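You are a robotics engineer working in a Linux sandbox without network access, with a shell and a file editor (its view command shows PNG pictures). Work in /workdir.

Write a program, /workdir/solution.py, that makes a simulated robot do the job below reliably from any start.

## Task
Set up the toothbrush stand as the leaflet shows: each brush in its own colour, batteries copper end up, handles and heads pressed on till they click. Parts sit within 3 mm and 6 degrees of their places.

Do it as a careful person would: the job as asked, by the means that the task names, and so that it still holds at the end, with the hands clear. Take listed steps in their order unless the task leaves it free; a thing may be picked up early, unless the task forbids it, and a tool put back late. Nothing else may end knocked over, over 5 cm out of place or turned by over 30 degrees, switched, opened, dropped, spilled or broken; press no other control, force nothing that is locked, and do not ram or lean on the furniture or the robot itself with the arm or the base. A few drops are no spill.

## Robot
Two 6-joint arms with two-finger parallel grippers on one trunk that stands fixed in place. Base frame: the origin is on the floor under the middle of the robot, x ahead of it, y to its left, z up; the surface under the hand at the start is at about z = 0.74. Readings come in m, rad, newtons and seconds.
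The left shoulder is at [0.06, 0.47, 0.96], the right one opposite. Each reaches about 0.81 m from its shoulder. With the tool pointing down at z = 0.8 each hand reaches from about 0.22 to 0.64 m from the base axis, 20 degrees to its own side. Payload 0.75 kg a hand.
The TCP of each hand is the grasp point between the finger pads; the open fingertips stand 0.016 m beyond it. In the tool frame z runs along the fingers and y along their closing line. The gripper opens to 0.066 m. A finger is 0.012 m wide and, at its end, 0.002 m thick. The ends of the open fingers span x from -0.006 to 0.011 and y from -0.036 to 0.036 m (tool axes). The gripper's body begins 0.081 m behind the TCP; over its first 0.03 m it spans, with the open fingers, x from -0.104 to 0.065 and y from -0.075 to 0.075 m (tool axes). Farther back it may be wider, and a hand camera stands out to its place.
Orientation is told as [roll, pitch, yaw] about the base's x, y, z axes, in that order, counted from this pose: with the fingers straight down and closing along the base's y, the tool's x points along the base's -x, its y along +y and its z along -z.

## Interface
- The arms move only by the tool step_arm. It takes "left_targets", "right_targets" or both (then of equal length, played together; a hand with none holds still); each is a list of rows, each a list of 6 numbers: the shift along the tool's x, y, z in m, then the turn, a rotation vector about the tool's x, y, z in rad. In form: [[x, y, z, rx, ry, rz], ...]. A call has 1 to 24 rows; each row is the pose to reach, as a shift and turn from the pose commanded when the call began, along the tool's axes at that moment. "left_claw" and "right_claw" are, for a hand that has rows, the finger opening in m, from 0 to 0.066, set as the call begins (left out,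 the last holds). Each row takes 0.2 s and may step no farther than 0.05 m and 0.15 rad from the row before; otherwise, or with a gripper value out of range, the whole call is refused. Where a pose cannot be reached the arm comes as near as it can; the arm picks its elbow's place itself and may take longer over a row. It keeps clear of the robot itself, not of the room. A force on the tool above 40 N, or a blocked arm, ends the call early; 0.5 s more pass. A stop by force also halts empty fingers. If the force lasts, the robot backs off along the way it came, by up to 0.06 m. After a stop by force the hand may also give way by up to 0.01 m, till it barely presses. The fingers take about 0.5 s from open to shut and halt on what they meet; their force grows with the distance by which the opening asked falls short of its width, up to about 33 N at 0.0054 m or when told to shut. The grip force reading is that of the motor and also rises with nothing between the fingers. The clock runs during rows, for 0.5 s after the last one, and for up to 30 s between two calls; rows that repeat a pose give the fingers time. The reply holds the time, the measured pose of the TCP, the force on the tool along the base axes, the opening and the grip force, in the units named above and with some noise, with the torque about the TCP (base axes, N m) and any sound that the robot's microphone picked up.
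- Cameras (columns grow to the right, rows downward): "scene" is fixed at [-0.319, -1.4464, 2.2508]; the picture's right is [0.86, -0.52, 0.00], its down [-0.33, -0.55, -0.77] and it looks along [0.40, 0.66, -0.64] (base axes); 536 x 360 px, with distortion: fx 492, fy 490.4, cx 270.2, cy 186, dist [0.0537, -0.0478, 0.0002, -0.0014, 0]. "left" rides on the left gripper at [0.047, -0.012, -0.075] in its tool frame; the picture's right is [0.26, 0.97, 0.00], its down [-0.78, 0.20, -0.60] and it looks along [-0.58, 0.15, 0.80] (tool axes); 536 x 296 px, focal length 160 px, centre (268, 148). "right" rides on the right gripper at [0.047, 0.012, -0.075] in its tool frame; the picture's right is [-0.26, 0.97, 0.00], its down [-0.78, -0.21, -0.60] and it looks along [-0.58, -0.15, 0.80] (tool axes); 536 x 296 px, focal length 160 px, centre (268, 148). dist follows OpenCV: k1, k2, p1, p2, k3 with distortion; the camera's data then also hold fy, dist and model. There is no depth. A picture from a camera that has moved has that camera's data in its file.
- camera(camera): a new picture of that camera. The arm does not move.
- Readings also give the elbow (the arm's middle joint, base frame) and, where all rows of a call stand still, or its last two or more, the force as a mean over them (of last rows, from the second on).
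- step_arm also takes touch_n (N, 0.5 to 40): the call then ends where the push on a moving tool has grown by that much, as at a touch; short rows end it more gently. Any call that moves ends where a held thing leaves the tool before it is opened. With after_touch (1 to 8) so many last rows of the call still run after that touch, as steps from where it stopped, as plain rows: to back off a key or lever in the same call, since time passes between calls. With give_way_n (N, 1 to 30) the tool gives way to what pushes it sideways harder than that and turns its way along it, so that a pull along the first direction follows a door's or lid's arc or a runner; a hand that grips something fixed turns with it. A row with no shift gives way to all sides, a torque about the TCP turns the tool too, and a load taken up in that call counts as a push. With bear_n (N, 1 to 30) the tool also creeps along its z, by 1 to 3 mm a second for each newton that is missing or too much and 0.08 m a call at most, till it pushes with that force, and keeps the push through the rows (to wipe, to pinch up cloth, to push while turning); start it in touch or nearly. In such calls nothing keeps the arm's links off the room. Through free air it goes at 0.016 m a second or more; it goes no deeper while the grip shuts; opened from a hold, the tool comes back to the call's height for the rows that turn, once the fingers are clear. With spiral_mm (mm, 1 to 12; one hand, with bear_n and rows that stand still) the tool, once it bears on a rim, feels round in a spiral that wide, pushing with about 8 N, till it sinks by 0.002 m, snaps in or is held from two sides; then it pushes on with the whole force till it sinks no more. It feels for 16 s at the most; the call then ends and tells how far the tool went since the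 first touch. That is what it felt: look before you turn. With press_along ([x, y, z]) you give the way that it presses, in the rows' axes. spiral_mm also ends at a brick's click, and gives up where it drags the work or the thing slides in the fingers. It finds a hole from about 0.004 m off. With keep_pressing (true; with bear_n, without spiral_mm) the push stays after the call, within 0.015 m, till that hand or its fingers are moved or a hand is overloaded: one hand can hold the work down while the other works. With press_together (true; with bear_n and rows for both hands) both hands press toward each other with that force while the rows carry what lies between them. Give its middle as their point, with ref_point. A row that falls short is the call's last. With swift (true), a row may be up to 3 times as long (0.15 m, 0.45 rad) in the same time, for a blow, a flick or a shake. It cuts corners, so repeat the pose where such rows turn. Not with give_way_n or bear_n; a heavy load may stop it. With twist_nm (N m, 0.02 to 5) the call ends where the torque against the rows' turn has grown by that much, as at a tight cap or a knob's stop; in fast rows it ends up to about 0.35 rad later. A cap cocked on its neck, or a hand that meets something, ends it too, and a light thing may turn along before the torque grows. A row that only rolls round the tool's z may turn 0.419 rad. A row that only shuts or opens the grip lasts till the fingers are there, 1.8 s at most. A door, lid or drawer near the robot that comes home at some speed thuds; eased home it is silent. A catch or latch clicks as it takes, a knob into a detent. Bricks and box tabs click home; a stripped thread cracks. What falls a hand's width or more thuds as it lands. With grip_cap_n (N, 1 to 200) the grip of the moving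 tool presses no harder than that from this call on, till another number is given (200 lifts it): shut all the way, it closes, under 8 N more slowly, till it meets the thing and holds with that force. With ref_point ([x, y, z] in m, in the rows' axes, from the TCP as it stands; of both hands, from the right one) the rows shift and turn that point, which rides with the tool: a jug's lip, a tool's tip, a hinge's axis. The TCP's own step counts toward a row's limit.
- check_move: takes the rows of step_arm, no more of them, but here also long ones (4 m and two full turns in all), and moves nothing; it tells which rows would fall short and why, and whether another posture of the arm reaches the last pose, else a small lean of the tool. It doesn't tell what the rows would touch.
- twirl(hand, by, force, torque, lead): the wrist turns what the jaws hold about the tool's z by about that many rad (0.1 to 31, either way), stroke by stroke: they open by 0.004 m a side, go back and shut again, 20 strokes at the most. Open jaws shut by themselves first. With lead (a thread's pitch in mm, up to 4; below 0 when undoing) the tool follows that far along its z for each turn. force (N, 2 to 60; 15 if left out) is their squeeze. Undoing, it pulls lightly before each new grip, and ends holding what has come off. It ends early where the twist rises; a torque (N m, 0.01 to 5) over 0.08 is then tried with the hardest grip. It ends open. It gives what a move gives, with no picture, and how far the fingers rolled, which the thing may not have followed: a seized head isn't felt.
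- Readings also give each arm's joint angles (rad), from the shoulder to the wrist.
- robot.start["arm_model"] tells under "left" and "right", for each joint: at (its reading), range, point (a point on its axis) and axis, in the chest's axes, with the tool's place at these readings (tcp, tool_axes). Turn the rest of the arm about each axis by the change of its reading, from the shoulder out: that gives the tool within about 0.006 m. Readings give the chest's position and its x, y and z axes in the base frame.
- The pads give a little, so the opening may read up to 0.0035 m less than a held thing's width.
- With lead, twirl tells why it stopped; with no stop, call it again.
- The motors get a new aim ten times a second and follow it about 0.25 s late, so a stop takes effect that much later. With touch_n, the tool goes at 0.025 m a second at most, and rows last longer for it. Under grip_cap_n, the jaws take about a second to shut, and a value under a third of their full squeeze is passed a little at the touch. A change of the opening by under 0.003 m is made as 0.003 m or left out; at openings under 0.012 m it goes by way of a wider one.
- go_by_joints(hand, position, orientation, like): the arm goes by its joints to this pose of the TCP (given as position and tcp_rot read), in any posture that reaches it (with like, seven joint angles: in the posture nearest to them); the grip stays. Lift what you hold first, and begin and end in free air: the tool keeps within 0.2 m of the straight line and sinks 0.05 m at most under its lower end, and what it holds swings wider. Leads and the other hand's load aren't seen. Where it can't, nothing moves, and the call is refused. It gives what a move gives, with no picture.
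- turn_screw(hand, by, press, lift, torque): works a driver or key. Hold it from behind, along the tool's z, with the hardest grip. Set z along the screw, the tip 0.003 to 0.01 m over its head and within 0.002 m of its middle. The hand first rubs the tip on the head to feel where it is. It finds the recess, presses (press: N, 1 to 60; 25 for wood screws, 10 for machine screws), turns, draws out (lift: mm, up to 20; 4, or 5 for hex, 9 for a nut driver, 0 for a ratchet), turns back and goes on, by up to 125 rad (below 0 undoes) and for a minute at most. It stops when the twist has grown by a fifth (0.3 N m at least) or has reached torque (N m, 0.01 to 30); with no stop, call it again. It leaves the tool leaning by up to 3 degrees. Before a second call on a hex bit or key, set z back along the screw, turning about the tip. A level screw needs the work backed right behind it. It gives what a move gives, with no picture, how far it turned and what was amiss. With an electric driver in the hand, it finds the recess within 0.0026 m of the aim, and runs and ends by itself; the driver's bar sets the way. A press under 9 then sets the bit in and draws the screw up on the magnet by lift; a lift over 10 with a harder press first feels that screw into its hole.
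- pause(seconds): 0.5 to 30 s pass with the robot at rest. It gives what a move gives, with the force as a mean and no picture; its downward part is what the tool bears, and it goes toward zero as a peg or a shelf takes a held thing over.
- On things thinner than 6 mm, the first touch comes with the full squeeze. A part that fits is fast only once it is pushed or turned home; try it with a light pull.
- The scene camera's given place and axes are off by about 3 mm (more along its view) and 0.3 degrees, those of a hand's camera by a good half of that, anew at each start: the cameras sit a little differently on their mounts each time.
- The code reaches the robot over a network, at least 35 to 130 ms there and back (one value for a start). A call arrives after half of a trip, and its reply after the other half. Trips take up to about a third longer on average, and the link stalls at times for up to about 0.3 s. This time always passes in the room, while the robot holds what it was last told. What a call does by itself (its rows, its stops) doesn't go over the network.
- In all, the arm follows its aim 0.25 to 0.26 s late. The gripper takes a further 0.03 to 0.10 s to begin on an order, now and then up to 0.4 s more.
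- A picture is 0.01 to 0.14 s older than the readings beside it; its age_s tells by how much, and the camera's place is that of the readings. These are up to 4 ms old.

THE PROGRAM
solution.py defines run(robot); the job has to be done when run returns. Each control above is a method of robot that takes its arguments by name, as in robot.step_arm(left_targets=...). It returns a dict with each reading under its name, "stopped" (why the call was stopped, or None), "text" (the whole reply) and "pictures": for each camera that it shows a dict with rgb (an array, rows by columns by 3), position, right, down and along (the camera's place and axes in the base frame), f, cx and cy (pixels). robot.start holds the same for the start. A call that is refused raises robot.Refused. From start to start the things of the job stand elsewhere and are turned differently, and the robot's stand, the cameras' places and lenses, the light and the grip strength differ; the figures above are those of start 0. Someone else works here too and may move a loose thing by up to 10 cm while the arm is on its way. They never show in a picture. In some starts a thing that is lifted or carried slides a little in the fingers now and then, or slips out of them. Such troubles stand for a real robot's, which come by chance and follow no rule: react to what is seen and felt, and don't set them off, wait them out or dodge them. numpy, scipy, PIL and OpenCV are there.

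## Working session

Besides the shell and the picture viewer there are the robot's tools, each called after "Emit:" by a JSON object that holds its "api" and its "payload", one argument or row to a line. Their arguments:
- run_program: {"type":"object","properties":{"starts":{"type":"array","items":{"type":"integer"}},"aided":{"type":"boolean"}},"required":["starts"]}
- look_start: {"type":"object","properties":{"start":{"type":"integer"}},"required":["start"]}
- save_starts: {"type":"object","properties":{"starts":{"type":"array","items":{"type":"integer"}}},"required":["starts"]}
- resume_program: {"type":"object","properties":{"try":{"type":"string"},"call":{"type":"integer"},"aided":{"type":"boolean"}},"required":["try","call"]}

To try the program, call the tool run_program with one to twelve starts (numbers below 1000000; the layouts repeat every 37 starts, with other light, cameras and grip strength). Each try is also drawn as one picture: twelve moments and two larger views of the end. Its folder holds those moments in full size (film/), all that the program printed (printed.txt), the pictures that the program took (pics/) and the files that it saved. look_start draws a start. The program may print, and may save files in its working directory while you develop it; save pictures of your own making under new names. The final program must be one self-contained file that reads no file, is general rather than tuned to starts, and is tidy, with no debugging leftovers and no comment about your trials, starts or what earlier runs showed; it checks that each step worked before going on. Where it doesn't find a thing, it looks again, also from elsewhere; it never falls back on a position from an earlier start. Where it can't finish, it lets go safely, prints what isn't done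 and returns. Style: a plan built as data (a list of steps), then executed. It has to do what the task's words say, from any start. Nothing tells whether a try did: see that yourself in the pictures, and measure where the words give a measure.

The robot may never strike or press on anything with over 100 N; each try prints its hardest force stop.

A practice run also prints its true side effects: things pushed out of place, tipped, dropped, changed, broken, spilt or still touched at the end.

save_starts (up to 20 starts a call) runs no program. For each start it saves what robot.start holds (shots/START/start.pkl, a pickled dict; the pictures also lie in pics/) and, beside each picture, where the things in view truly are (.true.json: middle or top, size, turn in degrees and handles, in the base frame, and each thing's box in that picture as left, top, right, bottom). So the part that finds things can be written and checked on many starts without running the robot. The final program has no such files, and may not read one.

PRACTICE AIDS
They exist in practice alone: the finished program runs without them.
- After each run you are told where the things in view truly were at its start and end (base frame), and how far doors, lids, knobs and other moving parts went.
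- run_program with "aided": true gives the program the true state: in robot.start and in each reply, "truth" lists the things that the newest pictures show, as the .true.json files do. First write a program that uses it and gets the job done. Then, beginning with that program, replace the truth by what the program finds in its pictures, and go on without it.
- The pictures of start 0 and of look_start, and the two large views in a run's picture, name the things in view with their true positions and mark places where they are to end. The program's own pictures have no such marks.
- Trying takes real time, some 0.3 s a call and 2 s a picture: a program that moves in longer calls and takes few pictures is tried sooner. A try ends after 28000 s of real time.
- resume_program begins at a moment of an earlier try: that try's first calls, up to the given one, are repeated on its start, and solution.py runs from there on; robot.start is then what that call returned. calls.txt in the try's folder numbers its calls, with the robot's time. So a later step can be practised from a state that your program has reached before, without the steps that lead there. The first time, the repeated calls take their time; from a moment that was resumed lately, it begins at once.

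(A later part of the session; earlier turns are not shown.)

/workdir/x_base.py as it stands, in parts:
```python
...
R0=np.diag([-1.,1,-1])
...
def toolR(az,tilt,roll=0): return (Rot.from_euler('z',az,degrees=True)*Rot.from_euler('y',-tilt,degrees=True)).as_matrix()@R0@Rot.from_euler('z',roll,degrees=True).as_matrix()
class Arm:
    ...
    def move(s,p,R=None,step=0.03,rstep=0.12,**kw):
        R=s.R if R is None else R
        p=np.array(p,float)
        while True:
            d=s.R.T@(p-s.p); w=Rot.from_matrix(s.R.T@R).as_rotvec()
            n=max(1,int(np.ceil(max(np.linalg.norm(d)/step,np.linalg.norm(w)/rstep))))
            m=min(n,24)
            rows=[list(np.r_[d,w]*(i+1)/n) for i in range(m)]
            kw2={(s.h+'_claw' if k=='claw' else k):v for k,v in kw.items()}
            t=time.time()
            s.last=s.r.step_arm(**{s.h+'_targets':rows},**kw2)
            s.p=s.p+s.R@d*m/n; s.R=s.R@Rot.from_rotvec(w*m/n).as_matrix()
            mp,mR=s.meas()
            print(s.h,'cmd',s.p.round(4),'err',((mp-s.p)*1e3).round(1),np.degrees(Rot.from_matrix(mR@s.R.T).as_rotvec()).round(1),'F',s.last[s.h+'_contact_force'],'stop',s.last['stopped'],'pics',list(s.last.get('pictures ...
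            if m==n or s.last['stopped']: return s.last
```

View /workdir/v/a.png

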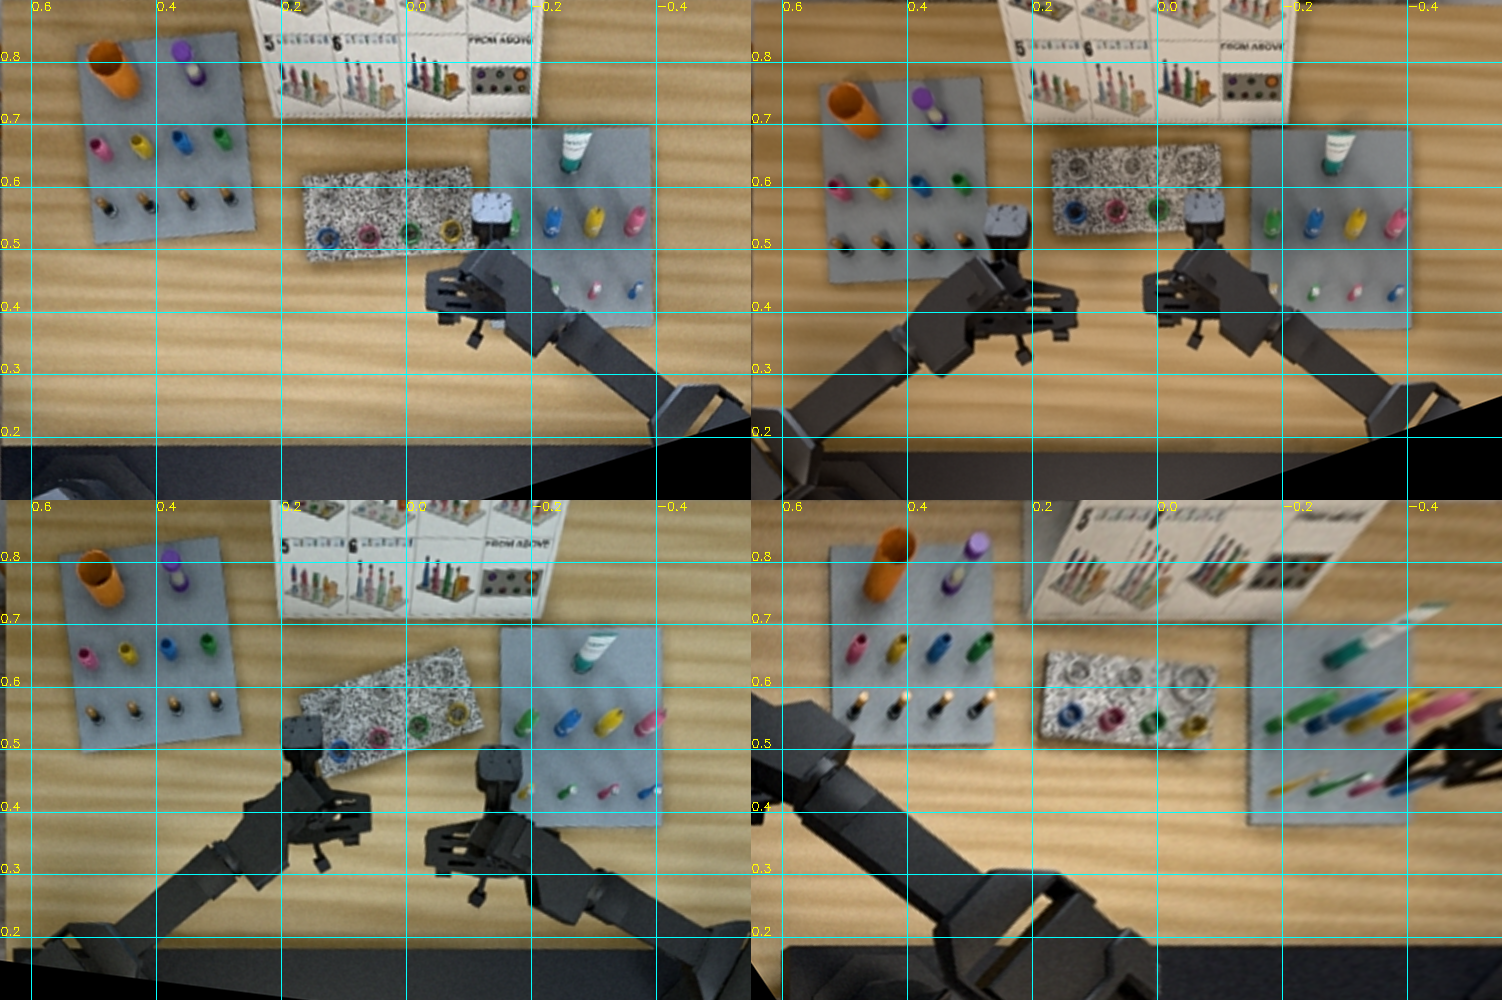

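```bash
cd /workdir; cat x_base.py > solution.py; cat >> solution.py <<'E'
def run(robot):
    rng=np.random.default_rng(0)
    A={'left':Arm(robot,'left'),'right':Arm(robot,'right')}
    log=[]
    for a in A.values(): a.R=R0.copy()
    def mv(a,p,R=None,pic=False,**kw):
        r=dict(a.move(p,R,**kw)); e=dict(h=a.h,p=a.p.copy(),R=a.R.copy(),r=r)
        if pic: e['pic']=robot.camera(camera=a.h)['pictures'][a.h]
        log.append(e)
    for h,s in (('left',1),('right',-1)):
        a=A[h]; o=A['right' if s>0 else 'left']
        o.move([0.35,-s*0.35,1.05],toolR(0,0))
        mv(a,[0.42,s*0.1,0.95],toolR(-s*20,10),pic=True)
        for k in range(10):
            p=np.array([rng.uniform(0.38,0.52),s*rng.uniform(0.02,0.12),rng.uniform(0.85,0.95)])
            R=toolR(-s*rng.uniform(0,45),rng.uniform(22,35) if p[0]>0.45 else rng.uniform(12,30))
            mv(a,p,R,pic=True,claw=0.066 if k%2 else 0.02)
        p=np.array([0.33,s*0.02,0.86]);mv(a,p,toolR(-s*20,15))
        for ax in range(3):
            for d in [1]*8+[-1]*12+[1]*4:
                p[ax]+=0.003*d; mv(a,p)
        for k in range(3):
            r=dict(robot.pause(seconds=1.0)); log.append(dict(h=h,p=a.p.copy(),R=a.R.copy(),r=r))
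        mv(a,[0.35,s*0.2,1.0])
    pickle.dump((robot.start,log),open('log.pkl','wb'))
E
sed -i "s/^            print(s.h,'cmd'/            if s.last['stopped']: print(s.h,'cmd'/" solution.py
```

```text
(no output)
```

Emit:
{"api": "run_program", "payload": {
  "starts": [9]
}}

```text
start 9: the program ran to its end; ended at 164 s after 200 calls; force stops 0; side effects: none; picture: runs/007_start9/film.png
truly, at the start (base frame, m): toothbrush stand middle [0.577, 0.004, 0.755], turned -90.0 degrees; sand timer middle [0.7, 0.332, 0.79], turned -91.0 degrees; mint toothpaste tube middle [0.631, -0.287, 0.81], turned -92.0 degrees; rinsing beaker middle [0.701, 0.447, 0.788], turned -91.0 degrees; battery cup middle [0.59, 0.362, 0.769], turned -91.0 degrees; toothbrush battery middle [0.502, 0.491, 0.773], turned -91.0 degrees; battery cup middle [0.592, 0.49, 0.769], turned -91.0 degrees; toothbrush battery middle [0.501, 0.427, 0.773], turned -91.0 degrees; battery cup middle [0.589, 0.298, 0.769], turned -91.0 degrees; toothbrush battery middle [0.5, 0.363, 0.773], turned -91.0 degrees; battery cup middle [0.591, 0.426, 0.769], turned -91.0 degrees; toothbrush battery middle [0.499, 0.299, 0.773], turned -91.0 degrees; brush handle middle [0.527, -0.252, 0.8], turned -92.0 degrees; brush head middle [0.416, -0.377, 0.785], turned -92.0 degrees; brush handle middle [0.523, -0.38, 0.8], turned -92.0 degrees; brush head middle [0.418, -0.313, 0.785], turned -92.0 degrees
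truly, at the end (base frame, m): toothbrush stand middle [0.577, 0.004, 0.755], turned -90.0 degrees; sand timer middle [0.7, 0.332, 0.79], turned -91.0 degrees; mint toothpaste tube middle [0.631, -0.287, 0.81], turned -92.0 degrees; rinsing beaker middle [0.701, 0.447, 0.788], turned -91.0 degrees; battery cup middle [0.59, 0.362, 0.769], turned -91.0 degrees; toothbrush battery middle [0.502, 0.491, 0.773], turned -91.0 degrees; battery cup middle [0.592, 0.49, 0.769], turned -91.0 degrees; toothbrush battery middle [0.501, 0.427, 0.773], turned -91.0 degrees; battery cup middle [0.589, 0.298, 0.769], turned -91.0 degrees; toothbrush battery middle [0.5, 0.363, 0.773], turned -91.0 degrees; battery cup middle [0.591, 0.426, 0.769], turned -91.0 degrees; toothbrush battery middle [0.499, 0.299, 0.773], turned -91.0 degrees; brush handle middle [0.527, -0.252, 0.8], turned -92.0 degrees; brush head middle [0.416, -0.377, 0.785], turned -92.0 degrees; brush handle middle [0.523, -0.38, 0.8], turned -92.0 degrees; brush head middle [0.418, -0.313, 0.785], turned -92.0 degrees
```

```bash
cd /workdir; cat > kin0.py <<'E'
import numpy as np
from scipy.spatial.transform import Rotation as Rot
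R0=np.diag([-1.,1,-1])
def rpy2R(r): return Rot.from_euler('xyz',r).as_matrix()@R0
def rv(w): return Rot.from_rotvec(w).as_matrix()
def lg(R): return Rot.from_matrix(R).as_rotvec()
J6=[0,1,3,4,5,6]
class Kin:
    def __init__(s,start,h):
        m=start['arm_model'][h]
        s.q0=np.array(m['at'])[J6]; s.pt=np.array(m['point'])[J6]+[0,0,0.96]; s.ax=np.array(m['axis'])[J6]
        s.ax/=np.linalg.norm(s.ax,axis=1)[:,None]
        s.p0=np.array(m['tcp'])+[0,0,0.96]; s.R0=Rot.from_matrix(np.array(m['tool_axes']).T).as_matrix()
    def fk(s,q):
        R=np.eye(3);t=np.zeros(3);A=[];P=[]
        for i in range(6):
            A.append(R@s.ax[i]);P.append(R@s.pt[i]+t)
            Ri=rv(s.ax[i]*(q[i]-s.q0[i])); t=t+R@(s.pt[i]-Ri@s.pt[i]); R=R@Ri
        p=R@s.p0+t; A=np.array(A)
        return p,R@s.R0,np.vstack([np.cross(A,p-np.array(P)).T,A.T])
    def ik(s,p,R,q):
        q=np.array(q,float)
        for _ in range(30):
            p1,R1,J=s.fk(q); e=np.r_[p-p1,lg(R@R1.T)]
            if np.abs(e).max()<1e-6: break
            q+=np.linalg.solve(J.T@J+1e-7*np.eye(6),J.T@e)
        return q
E
python3 - <<'E'
import pickle,numpy as np
from kin0 import *
np.set_printoptions(precision=1,suppress=True,linewidth=200)
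st,log=pickle.load(open('runs/007_start9/log.pkl','rb'))
h='left';K=Kin(st,h);qp=None
for e in log:
    if e['h']!=h: continue
    r=e['r'];q=np.array(r[h+'_joint angles'])[J6];p=np.array(r[h+'_position']);R=rpy2R(r[h+'_tcp_rot'])
    qm=K.ik(p,R,q);qc=K.ik(e['p'],e['R'],q);J=K.fk(q)[2]
    tau=-J.T@np.r_[r[h+'_contact_force'],r[h+'_torque']]
    if qp is None:qp=qm
    print('dq',(qm-qp)*1e3,'c-m',(qc-qm)*1e3,'tau*10',tau*10,'dp',(p-e['p'])*1e3); qp=qm
E
```

```text
dq [0. 0. 0. 0. 0. 0.] c-m [  0.6   2.9   1.7   1.4 -23.1  -7.4] tau*10 [  6.6 -12.1 -39.4   0.1 -28.7  -0.3] dp [-2.3  3.5  1.4]
dq [ 114.3  248.8   -6.  -489.5 -365.3  726. ] c-m [  5.9   8.7  -6.8 -18.4 -12.7  21.7] tau*10 [ 18.7  -7.9 -36.7  -3.  -28.4  -0.4] dp [-1.1  4.8  0.9]
dq [-159.3 -151.3   98.7  263.2 -191.6 -694.2] c-m [ -3.3 -34.7  10.1   1.9 -16.   -2. ] tau*10 [ -7.7 -13.5  17.8  -0.1  16.6   0.1] dp [ -1.7   0.3 -18. ]
dq [ 146.5  232.  -531.3 -137.4  489.5  455.8] c-m [  3.8  -3.1   8.7 -10.9 -13.8  18.7] tau*10 [ 17.1 -18.4 -42.9  -3.  -35.   -0.2] dp [-0.   1.7 -0.4]
dq [ -32.  -369.6  742.6  178.7 -282.9 -192.7] c-m [ -4.8 -31.1   8.6   6.2 -13.   -7.5] tau*10 [-10.3  -0.2  34.5   0.5  22.   -0.4] dp [ -1.7   0.5 -13. ]
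dq [  99.8   38.  -139.2   26.6   -8.7 -187.7] c-m [  2.7   8.4 -10.4   4.4 -10.9  -5.5] tau*10 [  2.1  -0.2 -32.4  -1.4 -24.7   0. ] dp [-0.5  5.3  0.3]
dq [-200.9 -123.   131.8  102.4  -38.2 -285.1] c-m [ -5.6 -30.4  10.7   7.4 -16.4  -9.4] tau*10 [-3.3 -0.7 36.8  1.5 23.5  0.3] dp [ -1.3  -0.7 -12.8]
dq [  19.1  260.6 -151.8  -58.8 -208.2   50.2] c-m [  3.2   9.4  -7.4  -3.7 -20.8   6.4] tau*10 [ 12.6   0.5 -31.4   0.6 -23.3  -0.1] dp [-2.   5.2  0.9]
dq [  26.4 -106.7  -64.8  153.   356.6 -245.8] c-m [  4.8 -35.2  -0.6   5.   -7.9  -4.6] tau*10 [  8.  -26.7 -17.5   2.5  -1.5  -0.1] dp [  0.8   4.4 -19.6]
dq [  54.    82.9  -61.6 -292.9  -90.2  652.7] c-m [  3.1   6.2  -7.8  -8.  -14.2  11.4] tau*10 [ 10.9  -5.9 -37.5  -2.  -28.7  -0.2] dp [-2.   4.4 -0.5]
dq [   0.9  137.6 -220.2 -143.3   78.2  223.1] c-m [ -3.   12.6 -21.9  -7.6   5.6   8.8] tau*10 [ 13.6 -12.  -38.6  -3.9 -27.3  -0.5] dp [-4.6  0.6 -0.6]
dq [ 194.6 -114.2  357.1  260.4  -39.2 -152.7] c-m [  4.4 -29.8   0.1   6.9  -8.   -1.8] tau*10 [-1.3  4.2 42.1  3.1 26.8 -0.2] dp [  1.    5.9 -15.5]
dq [ 1.2 -2.4  1.3  1.7 -0.7 -5.9] c-m [ -2.2 -23.   -9.    6.8  -5.   -2.8] tau*10 [ -2.3 -17.6  -4.8  -1.1   2.4  -0.1] dp [ -2.8   5.5 -14.7]
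dq [-4.8 -0.4 -1.2  3.  -1.3 -8.6] c-m [ -2.8 -18.3 -15.6   5.5  -1.4  -0.9] tau*10 [ -0.8 -30.5 -27.6  -2.   -8.5   0.5] dp [ -3.8   6.  -14.2]
dq [ -4.6   0.2 -11.5   1.8   0.3  -7.4] c-m [ -3.6 -14.  -12.1   5.3   0.7  -0.4] tau*10 [ -2.3 -21.  -27.1  -2.5  -9.8   0.4] dp [ -3.3   3.9 -10.9]
dq [-4.  -0.1 -9.4 -0.2  4.8 -3.4] c-m [ -5.1  -9.4 -10.8   7.1  -1.6  -3.7] tau*10 [  0.1 -20.4 -28.2  -1.8 -11.    0.2] dp [-3.4  3.2 -8.1]
dq [-6.  -0.1 -4.9  1.8  2.2 -7.7] c-m [ -4.4  -4.7 -14.2   7.   -1.2  -2.8] tau*10 [  1.9 -18.1 -31.4  -1.8 -14.3  -0.1] dp [-3.4  3.8 -6.7]
dq [ -6.6  -0.8 -14.1   3.5   3.1  -8.9] c-m [-3.1  0.8 -8.4  5.2 -1.7 -0.6] tau*10 [ -2.6 -18.  -39.9  -3.5 -20.4   0.2] dp [-2.   2.  -2.1]
dq [-4.7  0.9 -6.8  0.5  3.1 -3.9] c-m [ -3.7   4.6 -10.1   6.4  -2.1  -3.4] tau*10 [  3.6 -17.  -38.6  -1.4 -20.2   0.1] dp [-2.2  2.1 -0.6]
dq [ -6.1   0.5  -7.8   4.1   1.5 -10.5] c-m [ -2.8   8.9 -11.    4.   -0.8   0.4] tau*10 [  3.1 -10.9 -41.5  -1.5 -24.7   0.3] dp [-2.   1.8  1.4]
dq [ 0.1  0.3 -0.5  0.   0.2  0.1] c-m [ 2.3  3.8 -1.8  2.3 -3.9  7. ] tau*10 [  2.   -3.4 -16.   -0.3  -9.6   0. ] dp [1.  1.7 1.4]
dq [ 3.5  0.2  0.7 -1.3  0.2  6.2] c-m [ 4.1 -1.2  6.   1.9 -6.7  7.5] tau*10 [ 2.2 15.7 20.3  2.3  8.9  0.2] dp [2.5 1.  1.1]
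dq [ 5.5  0.5  8.3 -1.2  1.6  7.5] c-m [  3.9  -6.4   6.1   1.5 -10.9   6.8] tau*10 [ 1.6 19.9 28.2  2.4 11.8 -0.1] dp [ 1.8  2.1 -1.8]
dq [ 4.7 -0.6  9.7 -1.7 -1.1  6. ] c-m [  4.6 -10.4   4.7   1.5 -12.4   7.5] tau*10 [ 3.2 11.1 29.6  2.7 15.2  0. ] dp [ 1.6  3.3 -4.4]
dq [ 6.1 -1.6  9.5 -1.1 -4.6  7. ] c-m [  3.9 -13.3   3.3   1.  -10.2   7.3] tau*10 [ 1.3  6.4 23.4  1.6 13.  -0.3] dp [ 1.   3.3 -6.3]
dq [ 5.3  1.9  1.8 -3.3  2.1  9.6] c-m [  4.  -19.7   9.5   2.6 -14.7   4.5] tau*10 [ 0.9 11.1 33.3  2.4 18.5 -0.1] dp [ 1.6  3.1 -7.8]
dq [ 5.9 -1.1  6.8  0.3 -0.5  5.5] c-m [  3.5 -23.   10.6   0.7 -16.6   5.9] tau*10 [-0.6  7.  33.5  1.8 19.7 -0.2] dp [ 1.   3.2 -9.3]
dq [ 4.7  0.   8.7 -1.7 -3.4  7. ] c-m [  4.3 -27.4   9.6   0.8 -15.4   5.7] tau*10 [-1.4  3.8 34.7  1.4 21.6 -0.3] dp [  1.1   3.9 -11.8]
dq [ 6.3 -1.   7.1 -2.2 -1.5  6.5] c-m [  3.5 -30.6  10.1   1.3 -16.1   6.1] tau*10 [-1.6  6.2 42.4  2.3 26.2  0. ] dp [  0.7   4.  -13.3]
dq [ 5.5 -3.8 13.4 -3.  -6.2  8.8] c-m [  3.5 -31.1   4.2   2.6 -12.    4.2] tau*10 [-5.  -0.  38.6  0.8 25.7 -0.3] dp [  0.3   5.1 -15.1]
dq [ 5.8 -2.3  2.3 -0.1  0.4  5.7] c-m [  3.3 -32.9   9.3   1.1 -14.5   5.4] tau*10 [-1.7  1.3 42.2  2.5 28.2  0.2] dp [  0.5   4.1 -14.6]
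dq [ 5.7 -5.6  9.7 -2.1 -0.6  7.5] c-m [  3.2 -31.4   6.8   1.6 -15.8   4.9] tau*10 [ 0.   0.8 38.4  2.4 25.  -0. ] dp [  0.2   4.9 -14.5]
dq [ 0.3 -0.  -0.3  0.   0.4  0.2] c-m [ -2.7 -27.3  -0.1   3.2 -14.2  -2.2] tau*10 [  0.5 -15.7   0.8  -0.5   5.   -0.3] dp [ -2.9   4.8 -14.4]
dq [-4.7 -0.7 -1.5  0.1 -2.6 -6.9] c-m [ -3.5 -22.4  -5.9   4.7  -9.6  -2.2] tau*10 [  0.2 -26.8 -25.9  -2.2  -8.6  -0. ] dp [ -3.4   5.  -13.5]
dq [-5.9  0.1 -5.7  0.6  0.8 -7. ] c-m [ -3.2 -18.3  -7.7   5.8  -8.3  -2.2] tau*10 [ -4.1 -22.4 -24.9  -3.   -8.9   0.4] dp [ -3.1   5.  -11.9]
dq [-5.7  0.3 -9.   1.6  0.3 -8. ] c-m [ -3.  -14.3  -6.4   5.8  -6.4  -1.1] tau*10 [  0.2 -21.1 -28.1  -2.3 -10.9   0. ] dp [-2.5  3.9 -9.4]
dq [-2.7  1.3 -1.6  0.4  3.  -1. ] c-m [ -3.1 -24.   10.1   5.  -16.3  -1.4] tau*10 [-7.   6.8 32.2  0.5 19.4 -0.5] dp [-1.4  1.8 -9.7]
dq [-3.8 -1.9 13.1 -0.5 -4.6 -1.5] c-m [ -2.2 -30.3  11.8   5.  -18.6  -1.3] tau*10 [-8.   2.  37.1  1.  24.1  0.1] dp [ -1.2   2.6 -12.5]
dq [ -1.3  -6.   19.7   0.4 -11.3  -1. ] c-m [ -3.8 -32.5   6.7   4.3 -14.1  -1.7] tau*10 [-6.1 -5.8 33.7  0.9 24.   0.1] dp [ -2.6   3.  -15. ]
dq [-4.  -6.8  8.6 -0.8 -1.3 -1.2] c-m [ -2.7 -33.9  12.5   4.7 -19.4  -2.1] tau*10 [-7.1 -1.7 38.9  1.1 26.3 -0.3] dp [ -1.6   2.7 -14. ]
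dq [-1.9 -8.7 16.4  0.7 -9.4 -0.9] c-m [ -3.7 -33.2  10.3   3.6 -16.6  -2.7] tau*10 [-8.7  0.1 39.4 -0.  25.6 -0.6] dp [ -2.3   2.4 -14.2]
dq [ -2.6 -10.   15.3  -0.4  -5.7  -1.3] c-m [ -4.2 -31.2   9.1   3.7 -17.4  -3. ] tau*10 [-11.3  -0.8  37.9  -1.1  25.3  -0.4] dp [ -2.6   2.6 -13.5]
dq [-1.8 -8.5 16.7 -1.1 -8.4  0.4] c-m [ -5.4 -30.7   6.3   4.4 -15.5  -5.1] tau*10 [-8.7 -0.7 37.6 -0.  24.5 -0.3] dp [ -3.3   2.7 -13.9]
dq [-4.  -6.2 10.6  1.2 -6.2 -2. ] c-m [ -4.4 -32.4   9.5   2.8 -15.6  -4.9] tau*10 [-8.6 -3.2 36.6 -0.7 24.6 -0.4] dp [ -2.7   2.1 -13.8]
dq [-0.  -0.2 -0.1  0.   0.2 -0.1] c-m [ -1.4 -24.4  -4.2   3.1  -9.5  -3. ] tau*10 [  3.2 -24.3 -19.6  -1.3  -4.4  -0.3] dp [ -2.7   5.1 -13.7]
dq [-0.  -1.1 -9.4 -0.2  1.5  0.4] c-m [  1.7 -15.3  -8.7   3.6  -4.6  -1.7] tau*10 [  3.1 -29.2 -30.2  -2.3  -8.6  -0.3] dp [ -1.2   5.5 -10.4]
dq [  2.    0.4 -14.1  -1.2   6.   -0.6] c-m [ 2.7 -7.7 -8.7  5.2 -4.1  0.5] tau*10 [  3.7 -16.  -27.8  -1.6 -11.6  -0.3] dp [-0.1  5.  -6.5]
dq [  1.4   0.2 -12.6   2.3   7.4  -2.1] c-m [  4.2   0.2 -10.3   3.3  -4.9   4.2] tau*10 [  5.4 -15.8 -34.   -1.2 -16.3  -0. ] dp [ 0.4  5.2 -3.1]
dq [  3.8  -0.1 -17.6  -2.4   8.5   3. ] c-m [ 3.3  8.4 -7.2  6.  -6.6  2.7] tau*10 [  9.7 -10.5 -40.2   0.2 -23.    0.7] dp [1.2 3.8 2.1]
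dq [  2.    6.8 -12.3   2.7   6.7  -2.6] c-m [ 4.2  9.9 -9.4  3.7 -6.6  6.7] tau*10 [  7.4 -11.6 -41.7  -0.3 -23.9   0.7] dp [1.  4.4 2.1]
dq [  2.9  11.2 -19.   -2.    7.7   2.6] c-m [ 4.1  7.  -5.1  6.1 -7.4  5.5] tau*10 [  7.4  -9.4 -39.9  -0.1 -23.3   0.4] dp [1.8 3.7 2. ]
dq [  2.7   7.5 -13.6   1.    6.    1.9] c-m [ 4.2  7.9 -6.4  5.5 -6.5  5. ] tau*10 [ 10.9 -16.4 -42.3   1.  -22.9   0.8] dp [1.7 3.8 2.1]
dq [  4.1  10.  -15.2  -0.6   6.5   2.4] c-m [ 3.   6.3 -6.3  6.6 -5.9  3.9] tau*10 [ 11.7  -8.3 -37.8   1.8 -22.8   1. ] dp [1.3 3.5 1.4]
dq [  1.3   7.9 -13.1   0.5   5.3   0.1] c-m [ 4.4  6.9 -8.5  6.5 -4.1  5.1] tau*10 [ 11.3  -5.2 -38.1   1.4 -24.    0.6] dp [1.8 4.1 1.1]
dq [  4.5   7.9 -17.    0.5   9.8   2.4] c-m [ 2.6  7.7 -7.   6.4 -6.7  3.9] tau*10 [  5.9 -11.1 -40.8  -0.3 -24.1   0.9] dp [1.1 3.6 1.9]
dq [  1.1   8.5 -15.3   0.8   6.8  -0.6] c-m [ 4.2  7.9 -7.3  6.1 -6.1  5.6] tau*10 [  6.9 -12.7 -43.2  -0.3 -25.4   0.8] dp [1.8 4.  1.9]
dq [ 0.9  0.4  0.3 -0.3 -0.6  1.2] c-m [  0.6  -1.3   8.    5.9 -12.9   3.3] tau*10 [-3.2 19.9 22.6  1.9  8.   0.4] dp [1.4 0.8 1.6]
dq [-0.9 -0.1 18.2  1.  -7.5 -2.1] c-m [ -1.2  -9.8   5.3   4.6 -12.7   4.2] tau*10 [-2.2 14.4 27.9  1.9 12.9  0.1] dp [-0.4  1.7 -3.8]
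dq [-0.5  0.7 13.4 -1.  -4.2  1.5] c-m [ -3.5 -19.    7.2   5.1 -15.6   1.5] tau*10 [-4.9 10.9 35.3  1.7 19.8  0.2] dp [-1.7  2.  -8.1]
dq [-4.3 -0.  13.6  1.8 -6.3 -1.9] c-m [ -2.  -27.5   8.6   2.9 -16.3   2.1] tau*10 [-10.4   1.7  37.1  -0.5  24.5  -0.2] dp [ -1.6   2.8 -12.1]
dq [-0.1 -0.5  2.1 -0.2 -1.5  0.3] c-m [ -1.9 -31.3   3.3   4.3  -7.4  -0.2] tau*10 [-12.  -11.1  20.8  -2.3  21.   -0.1] dp [ -1.7   3.1 -15.4]
dq [-0.1 -2.8 -0.9 -0.7  6.4 -1.3] c-m [ -1.8 -32.7   0.8   6.1  -6.3  -0.9] tau*10 [ -8.5 -18.4   9.2  -2.   16.    0. ] dp [ -1.7   3.8 -16.8]
dq [-0.5 -4.2  0.6  0.8  6.2 -1.7] c-m [ -1.3 -32.8  -3.2   6.4  -5.   -1.2] tau*10 [ -6.9 -25.4  -2.5  -2.4  10.    0.2] dp [ -1.9   4.8 -18. ]
dq [ 0.3 -4.1 -2.2  1.1  9.  -1.5] c-m [ -1.6 -32.8  -4.6   6.4  -6.4  -1.7] tau*10 [ -4.6 -37.1 -23.9  -3.4  -1.2   0.2] dp [ -2.3   5.3 -18.5]
dq [-0.8 -4.6 -2.5  1.   6.9 -1.6] c-m [ -0.8 -32.3  -5.9   6.5  -5.7  -2.1] tau*10 [ -5.1 -32.  -18.   -3.6   1.5   0.1] dp [ -2.    5.6 -18.6]
dq [-0.  -2.3 -5.4  1.3 10.3 -2.2] c-m [ -0.8 -34.1  -4.3   6.3  -8.4  -1.8] tau*10 [ -0.6 -35.1 -20.6  -2.1   0.4   0. ] dp [ -2.    5.7 -19.1]
dq [ 0.1 -2.7 -6.5  1.2  9.  -2.2] c-m [ -0.9 -35.3  -1.7   6.2  -9.7  -1.6] tau*10 [ -4.4 -29.  -17.5  -2.8   0.5   0.2] dp [ -1.8   5.2 -19. ]
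dq [-0.7 -3.4 -3.5  2.6  5.1 -3.2] c-m [ -0.2 -35.7  -2.3   4.6  -7.1  -0.2] tau*10 [ -3.5 -28.7 -15.5  -2.2   2.    0.1] dp [ -1.6   4.9 -19.4]
dq [ 0.2 -2.6 -0.  -0.8 -0.9  0.2] c-m [ -0.4 -29.3   1.8   4.4 -13.9   1.5] tau*10 [ -3.7 -12.4   2.7  -0.8   5.7   0.3] dp [ -1.4   4.5 -15. ]
dq [ 0.1 -1.   1.4 -0.4 -5.9  0.5] c-m [ -0.5 -24.3   4.3   3.7 -15.6   2.9] tau*10 [-7.4 -8.4 11.1 -1.8  9.6 -0.1] dp [ -1.1   3.7 -11.7]
dq [-0.2 -0.  -0.4  0.5 -6.  -0.5] c-m [ -0.3 -20.3   8.6   2.2 -17.3   5.3] tau*10 [-5.5  2.1 28.4 -0.1 18.1 -0.1] dp [-0.6  2.5 -8.4]
dq [ 0.3 -0.4  3.7 -0.8 -7.4  1.3] c-m [ -0.6 -15.8   8.6   1.9 -17.5   5.9] tau*10 [-5.2  5.4 30.6  0.5 18.4  0.1] dp [-0.6  2.1 -6.1]
dq [-0.  -0.2  2.3 -0.3 -9.4  2.6] c-m [ -0.5 -11.5   9.9   1.1 -15.6   5.4] tau*10 [-2.8 15.  31.1  1.6 15.   0.2] dp [-0.2  1.  -3.4]
dq [-1.   0.8  5.1  0.1 -6.7  0.1] c-m [  0.4  -8.1   8.3  -0.1 -16.4   7.3] tau*10 [-5.6 17.1 28.3  0.3 12.1  0.1] dp [-0.1  1.5 -2.2]
dq [ 1.3 -0.6  2.2 -3.7 -7.3  4.6] c-m [ -0.8  -3.2   9.5   2.4 -16.6   4.7] tau*10 [ 0.6 18.2 24.1  1.5  8.6 -0.3] dp [0.1 0.6 0.8]
dq [-0.2  0.2  3.4 -0.2 -8.4  1.6] c-m [ -0.6   0.9   9.3   1.5 -15.6   5.1] tau*10 [-1.9 15.8 18.4  0.1  5.6 -0.4] dp [0.3 0.1 2.9]
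dq [-0.1  0.6  6.4 -3.  -7.9  3.8] c-m [ -0.5   4.8   6.1   3.4 -15.1   3.3] tau*10 [-1.1 19.8 15.7  0.7  2.1 -0.3] dp [0.4 0.7 4. ]
dq [-0.9  3.8  0.3  2.1 -5.1 -1.3] c-m [  0.4   5.4   8.9   0.2 -17.4   6.6] tau*10 [-2.  17.3 12.5  0.   0.5 -0.5] dp [0.6 0.3 5. ]
dq [ 0.3  1.1  9.2 -1.6 -9.9  3. ] c-m [  0.1   8.9   2.7   0.6 -14.8   5.6] tau*10 [ 1.  17.5  6.6  0.8 -3.9 -0. ] dp [0.  1.2 5. ]
dq [ 0.6  7.1 -2.8 -0.8 -4.1  1.8] c-m [ -0.4   6.4   8.3   0.2 -18.    5.9] tau*10 [ 5.4 21.2 19.6  2.9  3.7 -0.2] dp [0.2 0.2 5.3]
dq [-0.1  0.   0.7 -0.1 -0.7  0.1] c-m [ -0.3   1.8   4.8   1.5 -10.    3.7] tau*10 [-3.8 10.   1.7 -1.1 -1.5  0. ] dp [0.2 0.3 2.1]
dq [-0.7 -0.7  1.6 -0.3  5.4 -0.4] c-m [ 0.4 -2.1  0.2  3.  -8.   2.1] tau*10 [  0.2  -2.7 -14.9  -1.1  -7.6  -0.1] dp [ 0.   1.9 -1.2]
dq [ 0.2  0.4 -0.4  0.5  5.6 -0.1] c-m [ 0.2 -7.  -2.5  3.7 -6.3  0.2] tau*10 [  6.3 -15.8 -22.7   0.3  -8.8   0.3] dp [-0.5  2.8 -4.5]
dq [ 0.  -0.8  0.9 -1.2  5.6  0.7] c-m [  0.1 -10.6  -6.6   6.1  -4.5  -2.5] tau*10 [  1.7 -19.4 -26.6  -1.4  -9.9   0.1] dp [-0.8  4.1 -7.5]
dq [ 0.   0.2 -1.6  0.2  1.3 -0.3] c-m [  0.1 -10.8  -5.    5.9  -5.8  -2.2] tau*10 [  0.1 -16.2 -20.   -1.3  -6.4   0.2] dp [-0.7  3.9 -7.2]
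dq [ 0.5 -0.3 -0.5 -0.9  0.1  0.8] c-m [ -0.3 -10.6  -4.6   6.8  -5.9  -3. ] tau*10 [  3.1 -12.  -15.1   0.3  -4.9   0.6] dp [-0.7  3.7 -6.9]
dq [-0.3 -0.6  0.   1.6 -0.8 -0.4] c-m [ 0.  -9.9 -4.6  5.2 -5.1 -2.7] tau*10 [  1.2 -11.7 -14.6  -0.4  -4.9   0.2] dp [-0.7  3.5 -6.6]
dq [-283.8 -573.1  360.3   90.2  161.  -354.8] c-m [ -6.2 -22.3  14.2   4.1  -9.5  -3.9] tau*10 [-7.7 -0.3 31.1 -1.3 24.  -0.1] dp [ 0.8 -3.2 -4.4]
```

```bash
cd /workdir; python3 - <<'E'
import pickle,numpy as np,cv2
st,log=pickle.load(open('runs/007_start9/log.pkl','rb'))
P=[e for e in log if 'pic' in e]
print(len(P),[ (i,e['p'].round(2).tolist()) for i,e in enumerate(P)])
ims=[cv2.resize(P[i]['pic']['rgb'][::-1,::-1,::-1][120:,60:476],None,fx=3.8,fy=3.8,interpolation=cv2.INTER_CUBIC) for i in (3,10)]
cv2.imwrite('v/a.png',np.vstack(ims))
E
```

```text
22 [(0, [0.42, 0.1, 0.95]), (1, [0.47, 0.05, 0.85]), (2, [0.51, 0.08, 0.92]), (3, [0.49, 0.02, 0.94]), (4, [0.4, 0.11, 0.9]), (5, [0.38, 0.03, 0.92]), (6, [0.43, 0.12, 0.95]), (7, [0.48, 0.06, 0.86]), (8, [0.42, 0.07, 0.94]), (9, [0.46, 0.05, 0.91]), (10, [0.5, 0.04, 0.91]), (11, [0.42, -0.1, 0.95]), (12, [0.49, -0.04, 0.94]), (13, [0.4, -0.07, 0.93]), (14, [0.44, -0.04, 0.86]), (15, [0.47, -0.04, 0.94]), (16, [0.47, -0.11, 0.89]), (17, [0.44, -0.08, 0.95]), (18, [0.49, -0.07, 0.9]), (19, [0.48, -0.09, 0.94]), (20, [0.51, -0.12, 0.85]), (21, [0.51, -0.03, 0.95])]
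```

View /workdir/v/a.png

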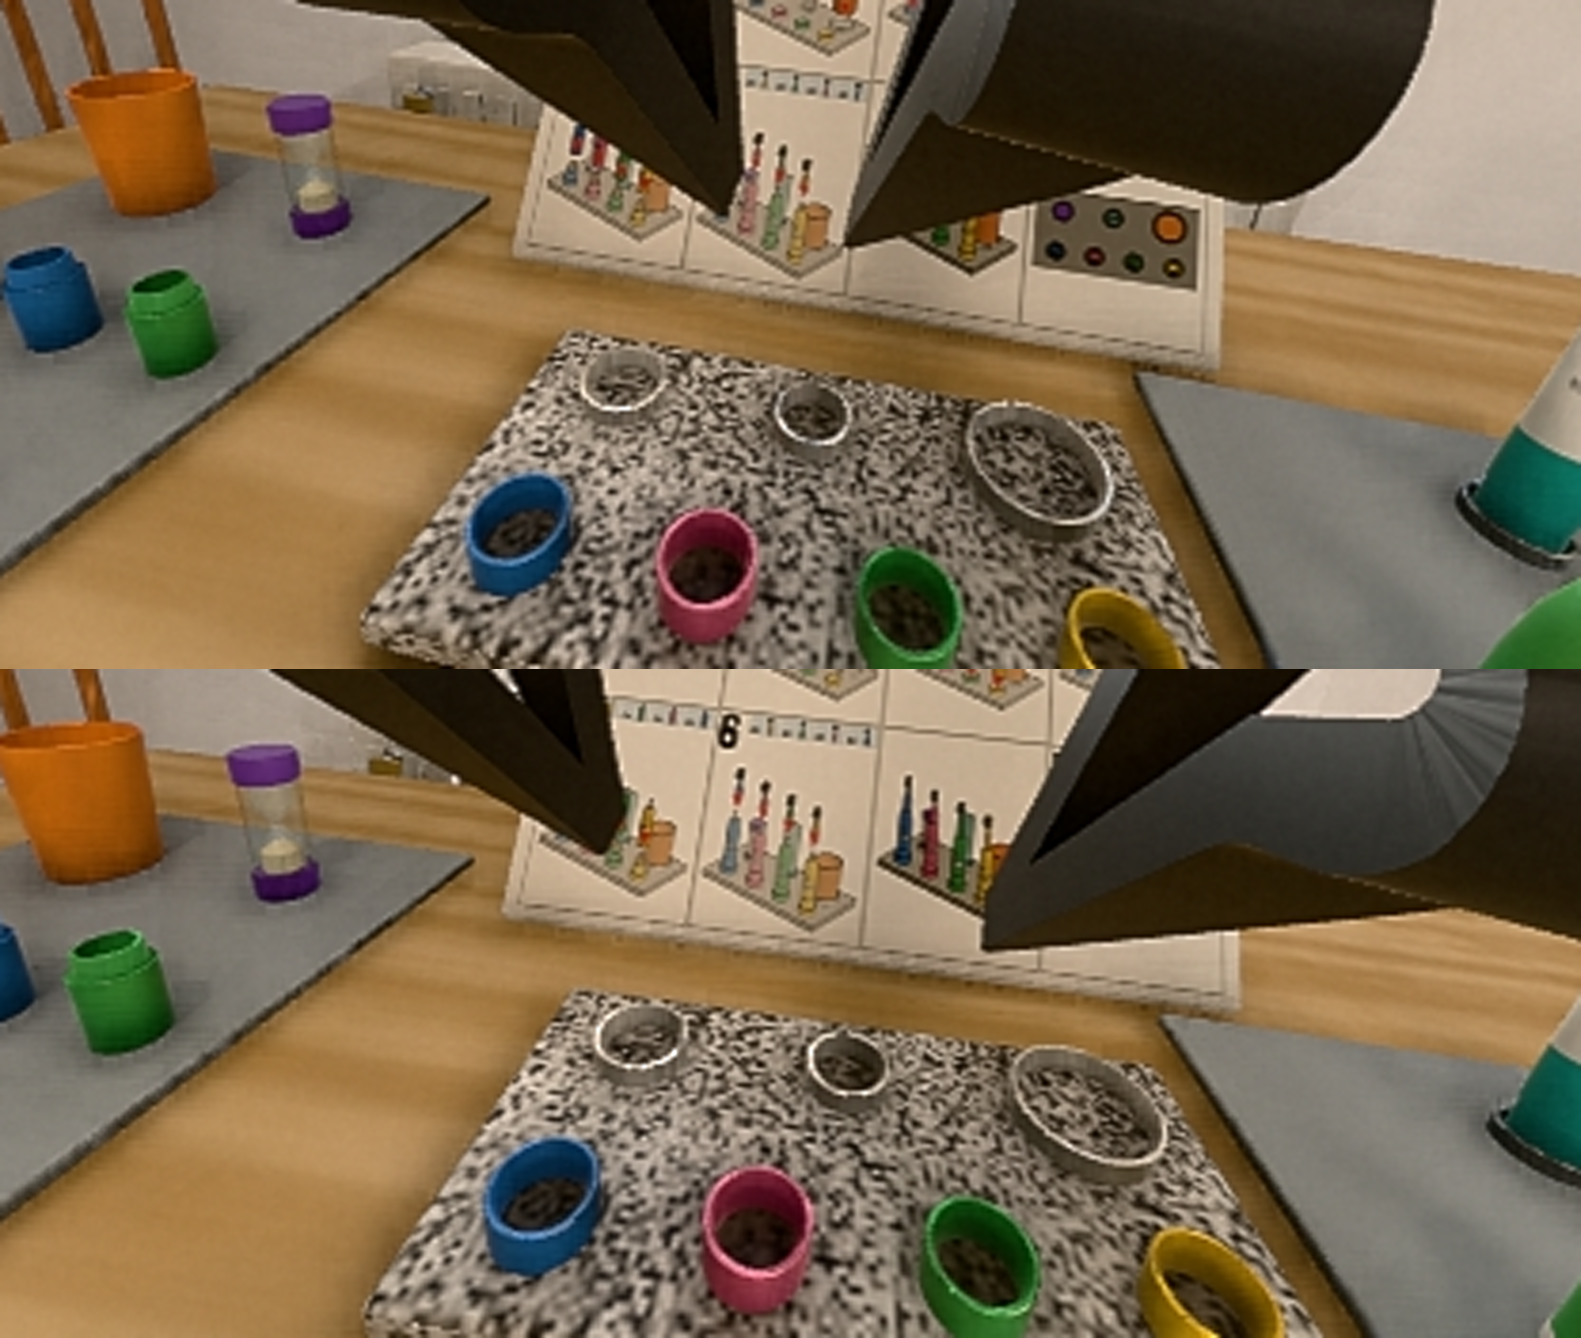

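```bash
cd /workdir; python3 - <<'E'
import pickle,numpy as np,cv2
ims=[]
for s in range(0,37):
    st=pickle.load(open(f'shots/{s}/start.pkl','rb'))
    ims.append(st['pictures']['left' if s%2 else 'right']['rgb'][::-1,::-1,::-1][60:260,110:430])
ims=ims[:35]
cv2.imwrite('v/a.png',np.vstack([np.hstack(ims[i:i+5]) for i in range(0,35,5)]))
E
```

```text
(no output)
```

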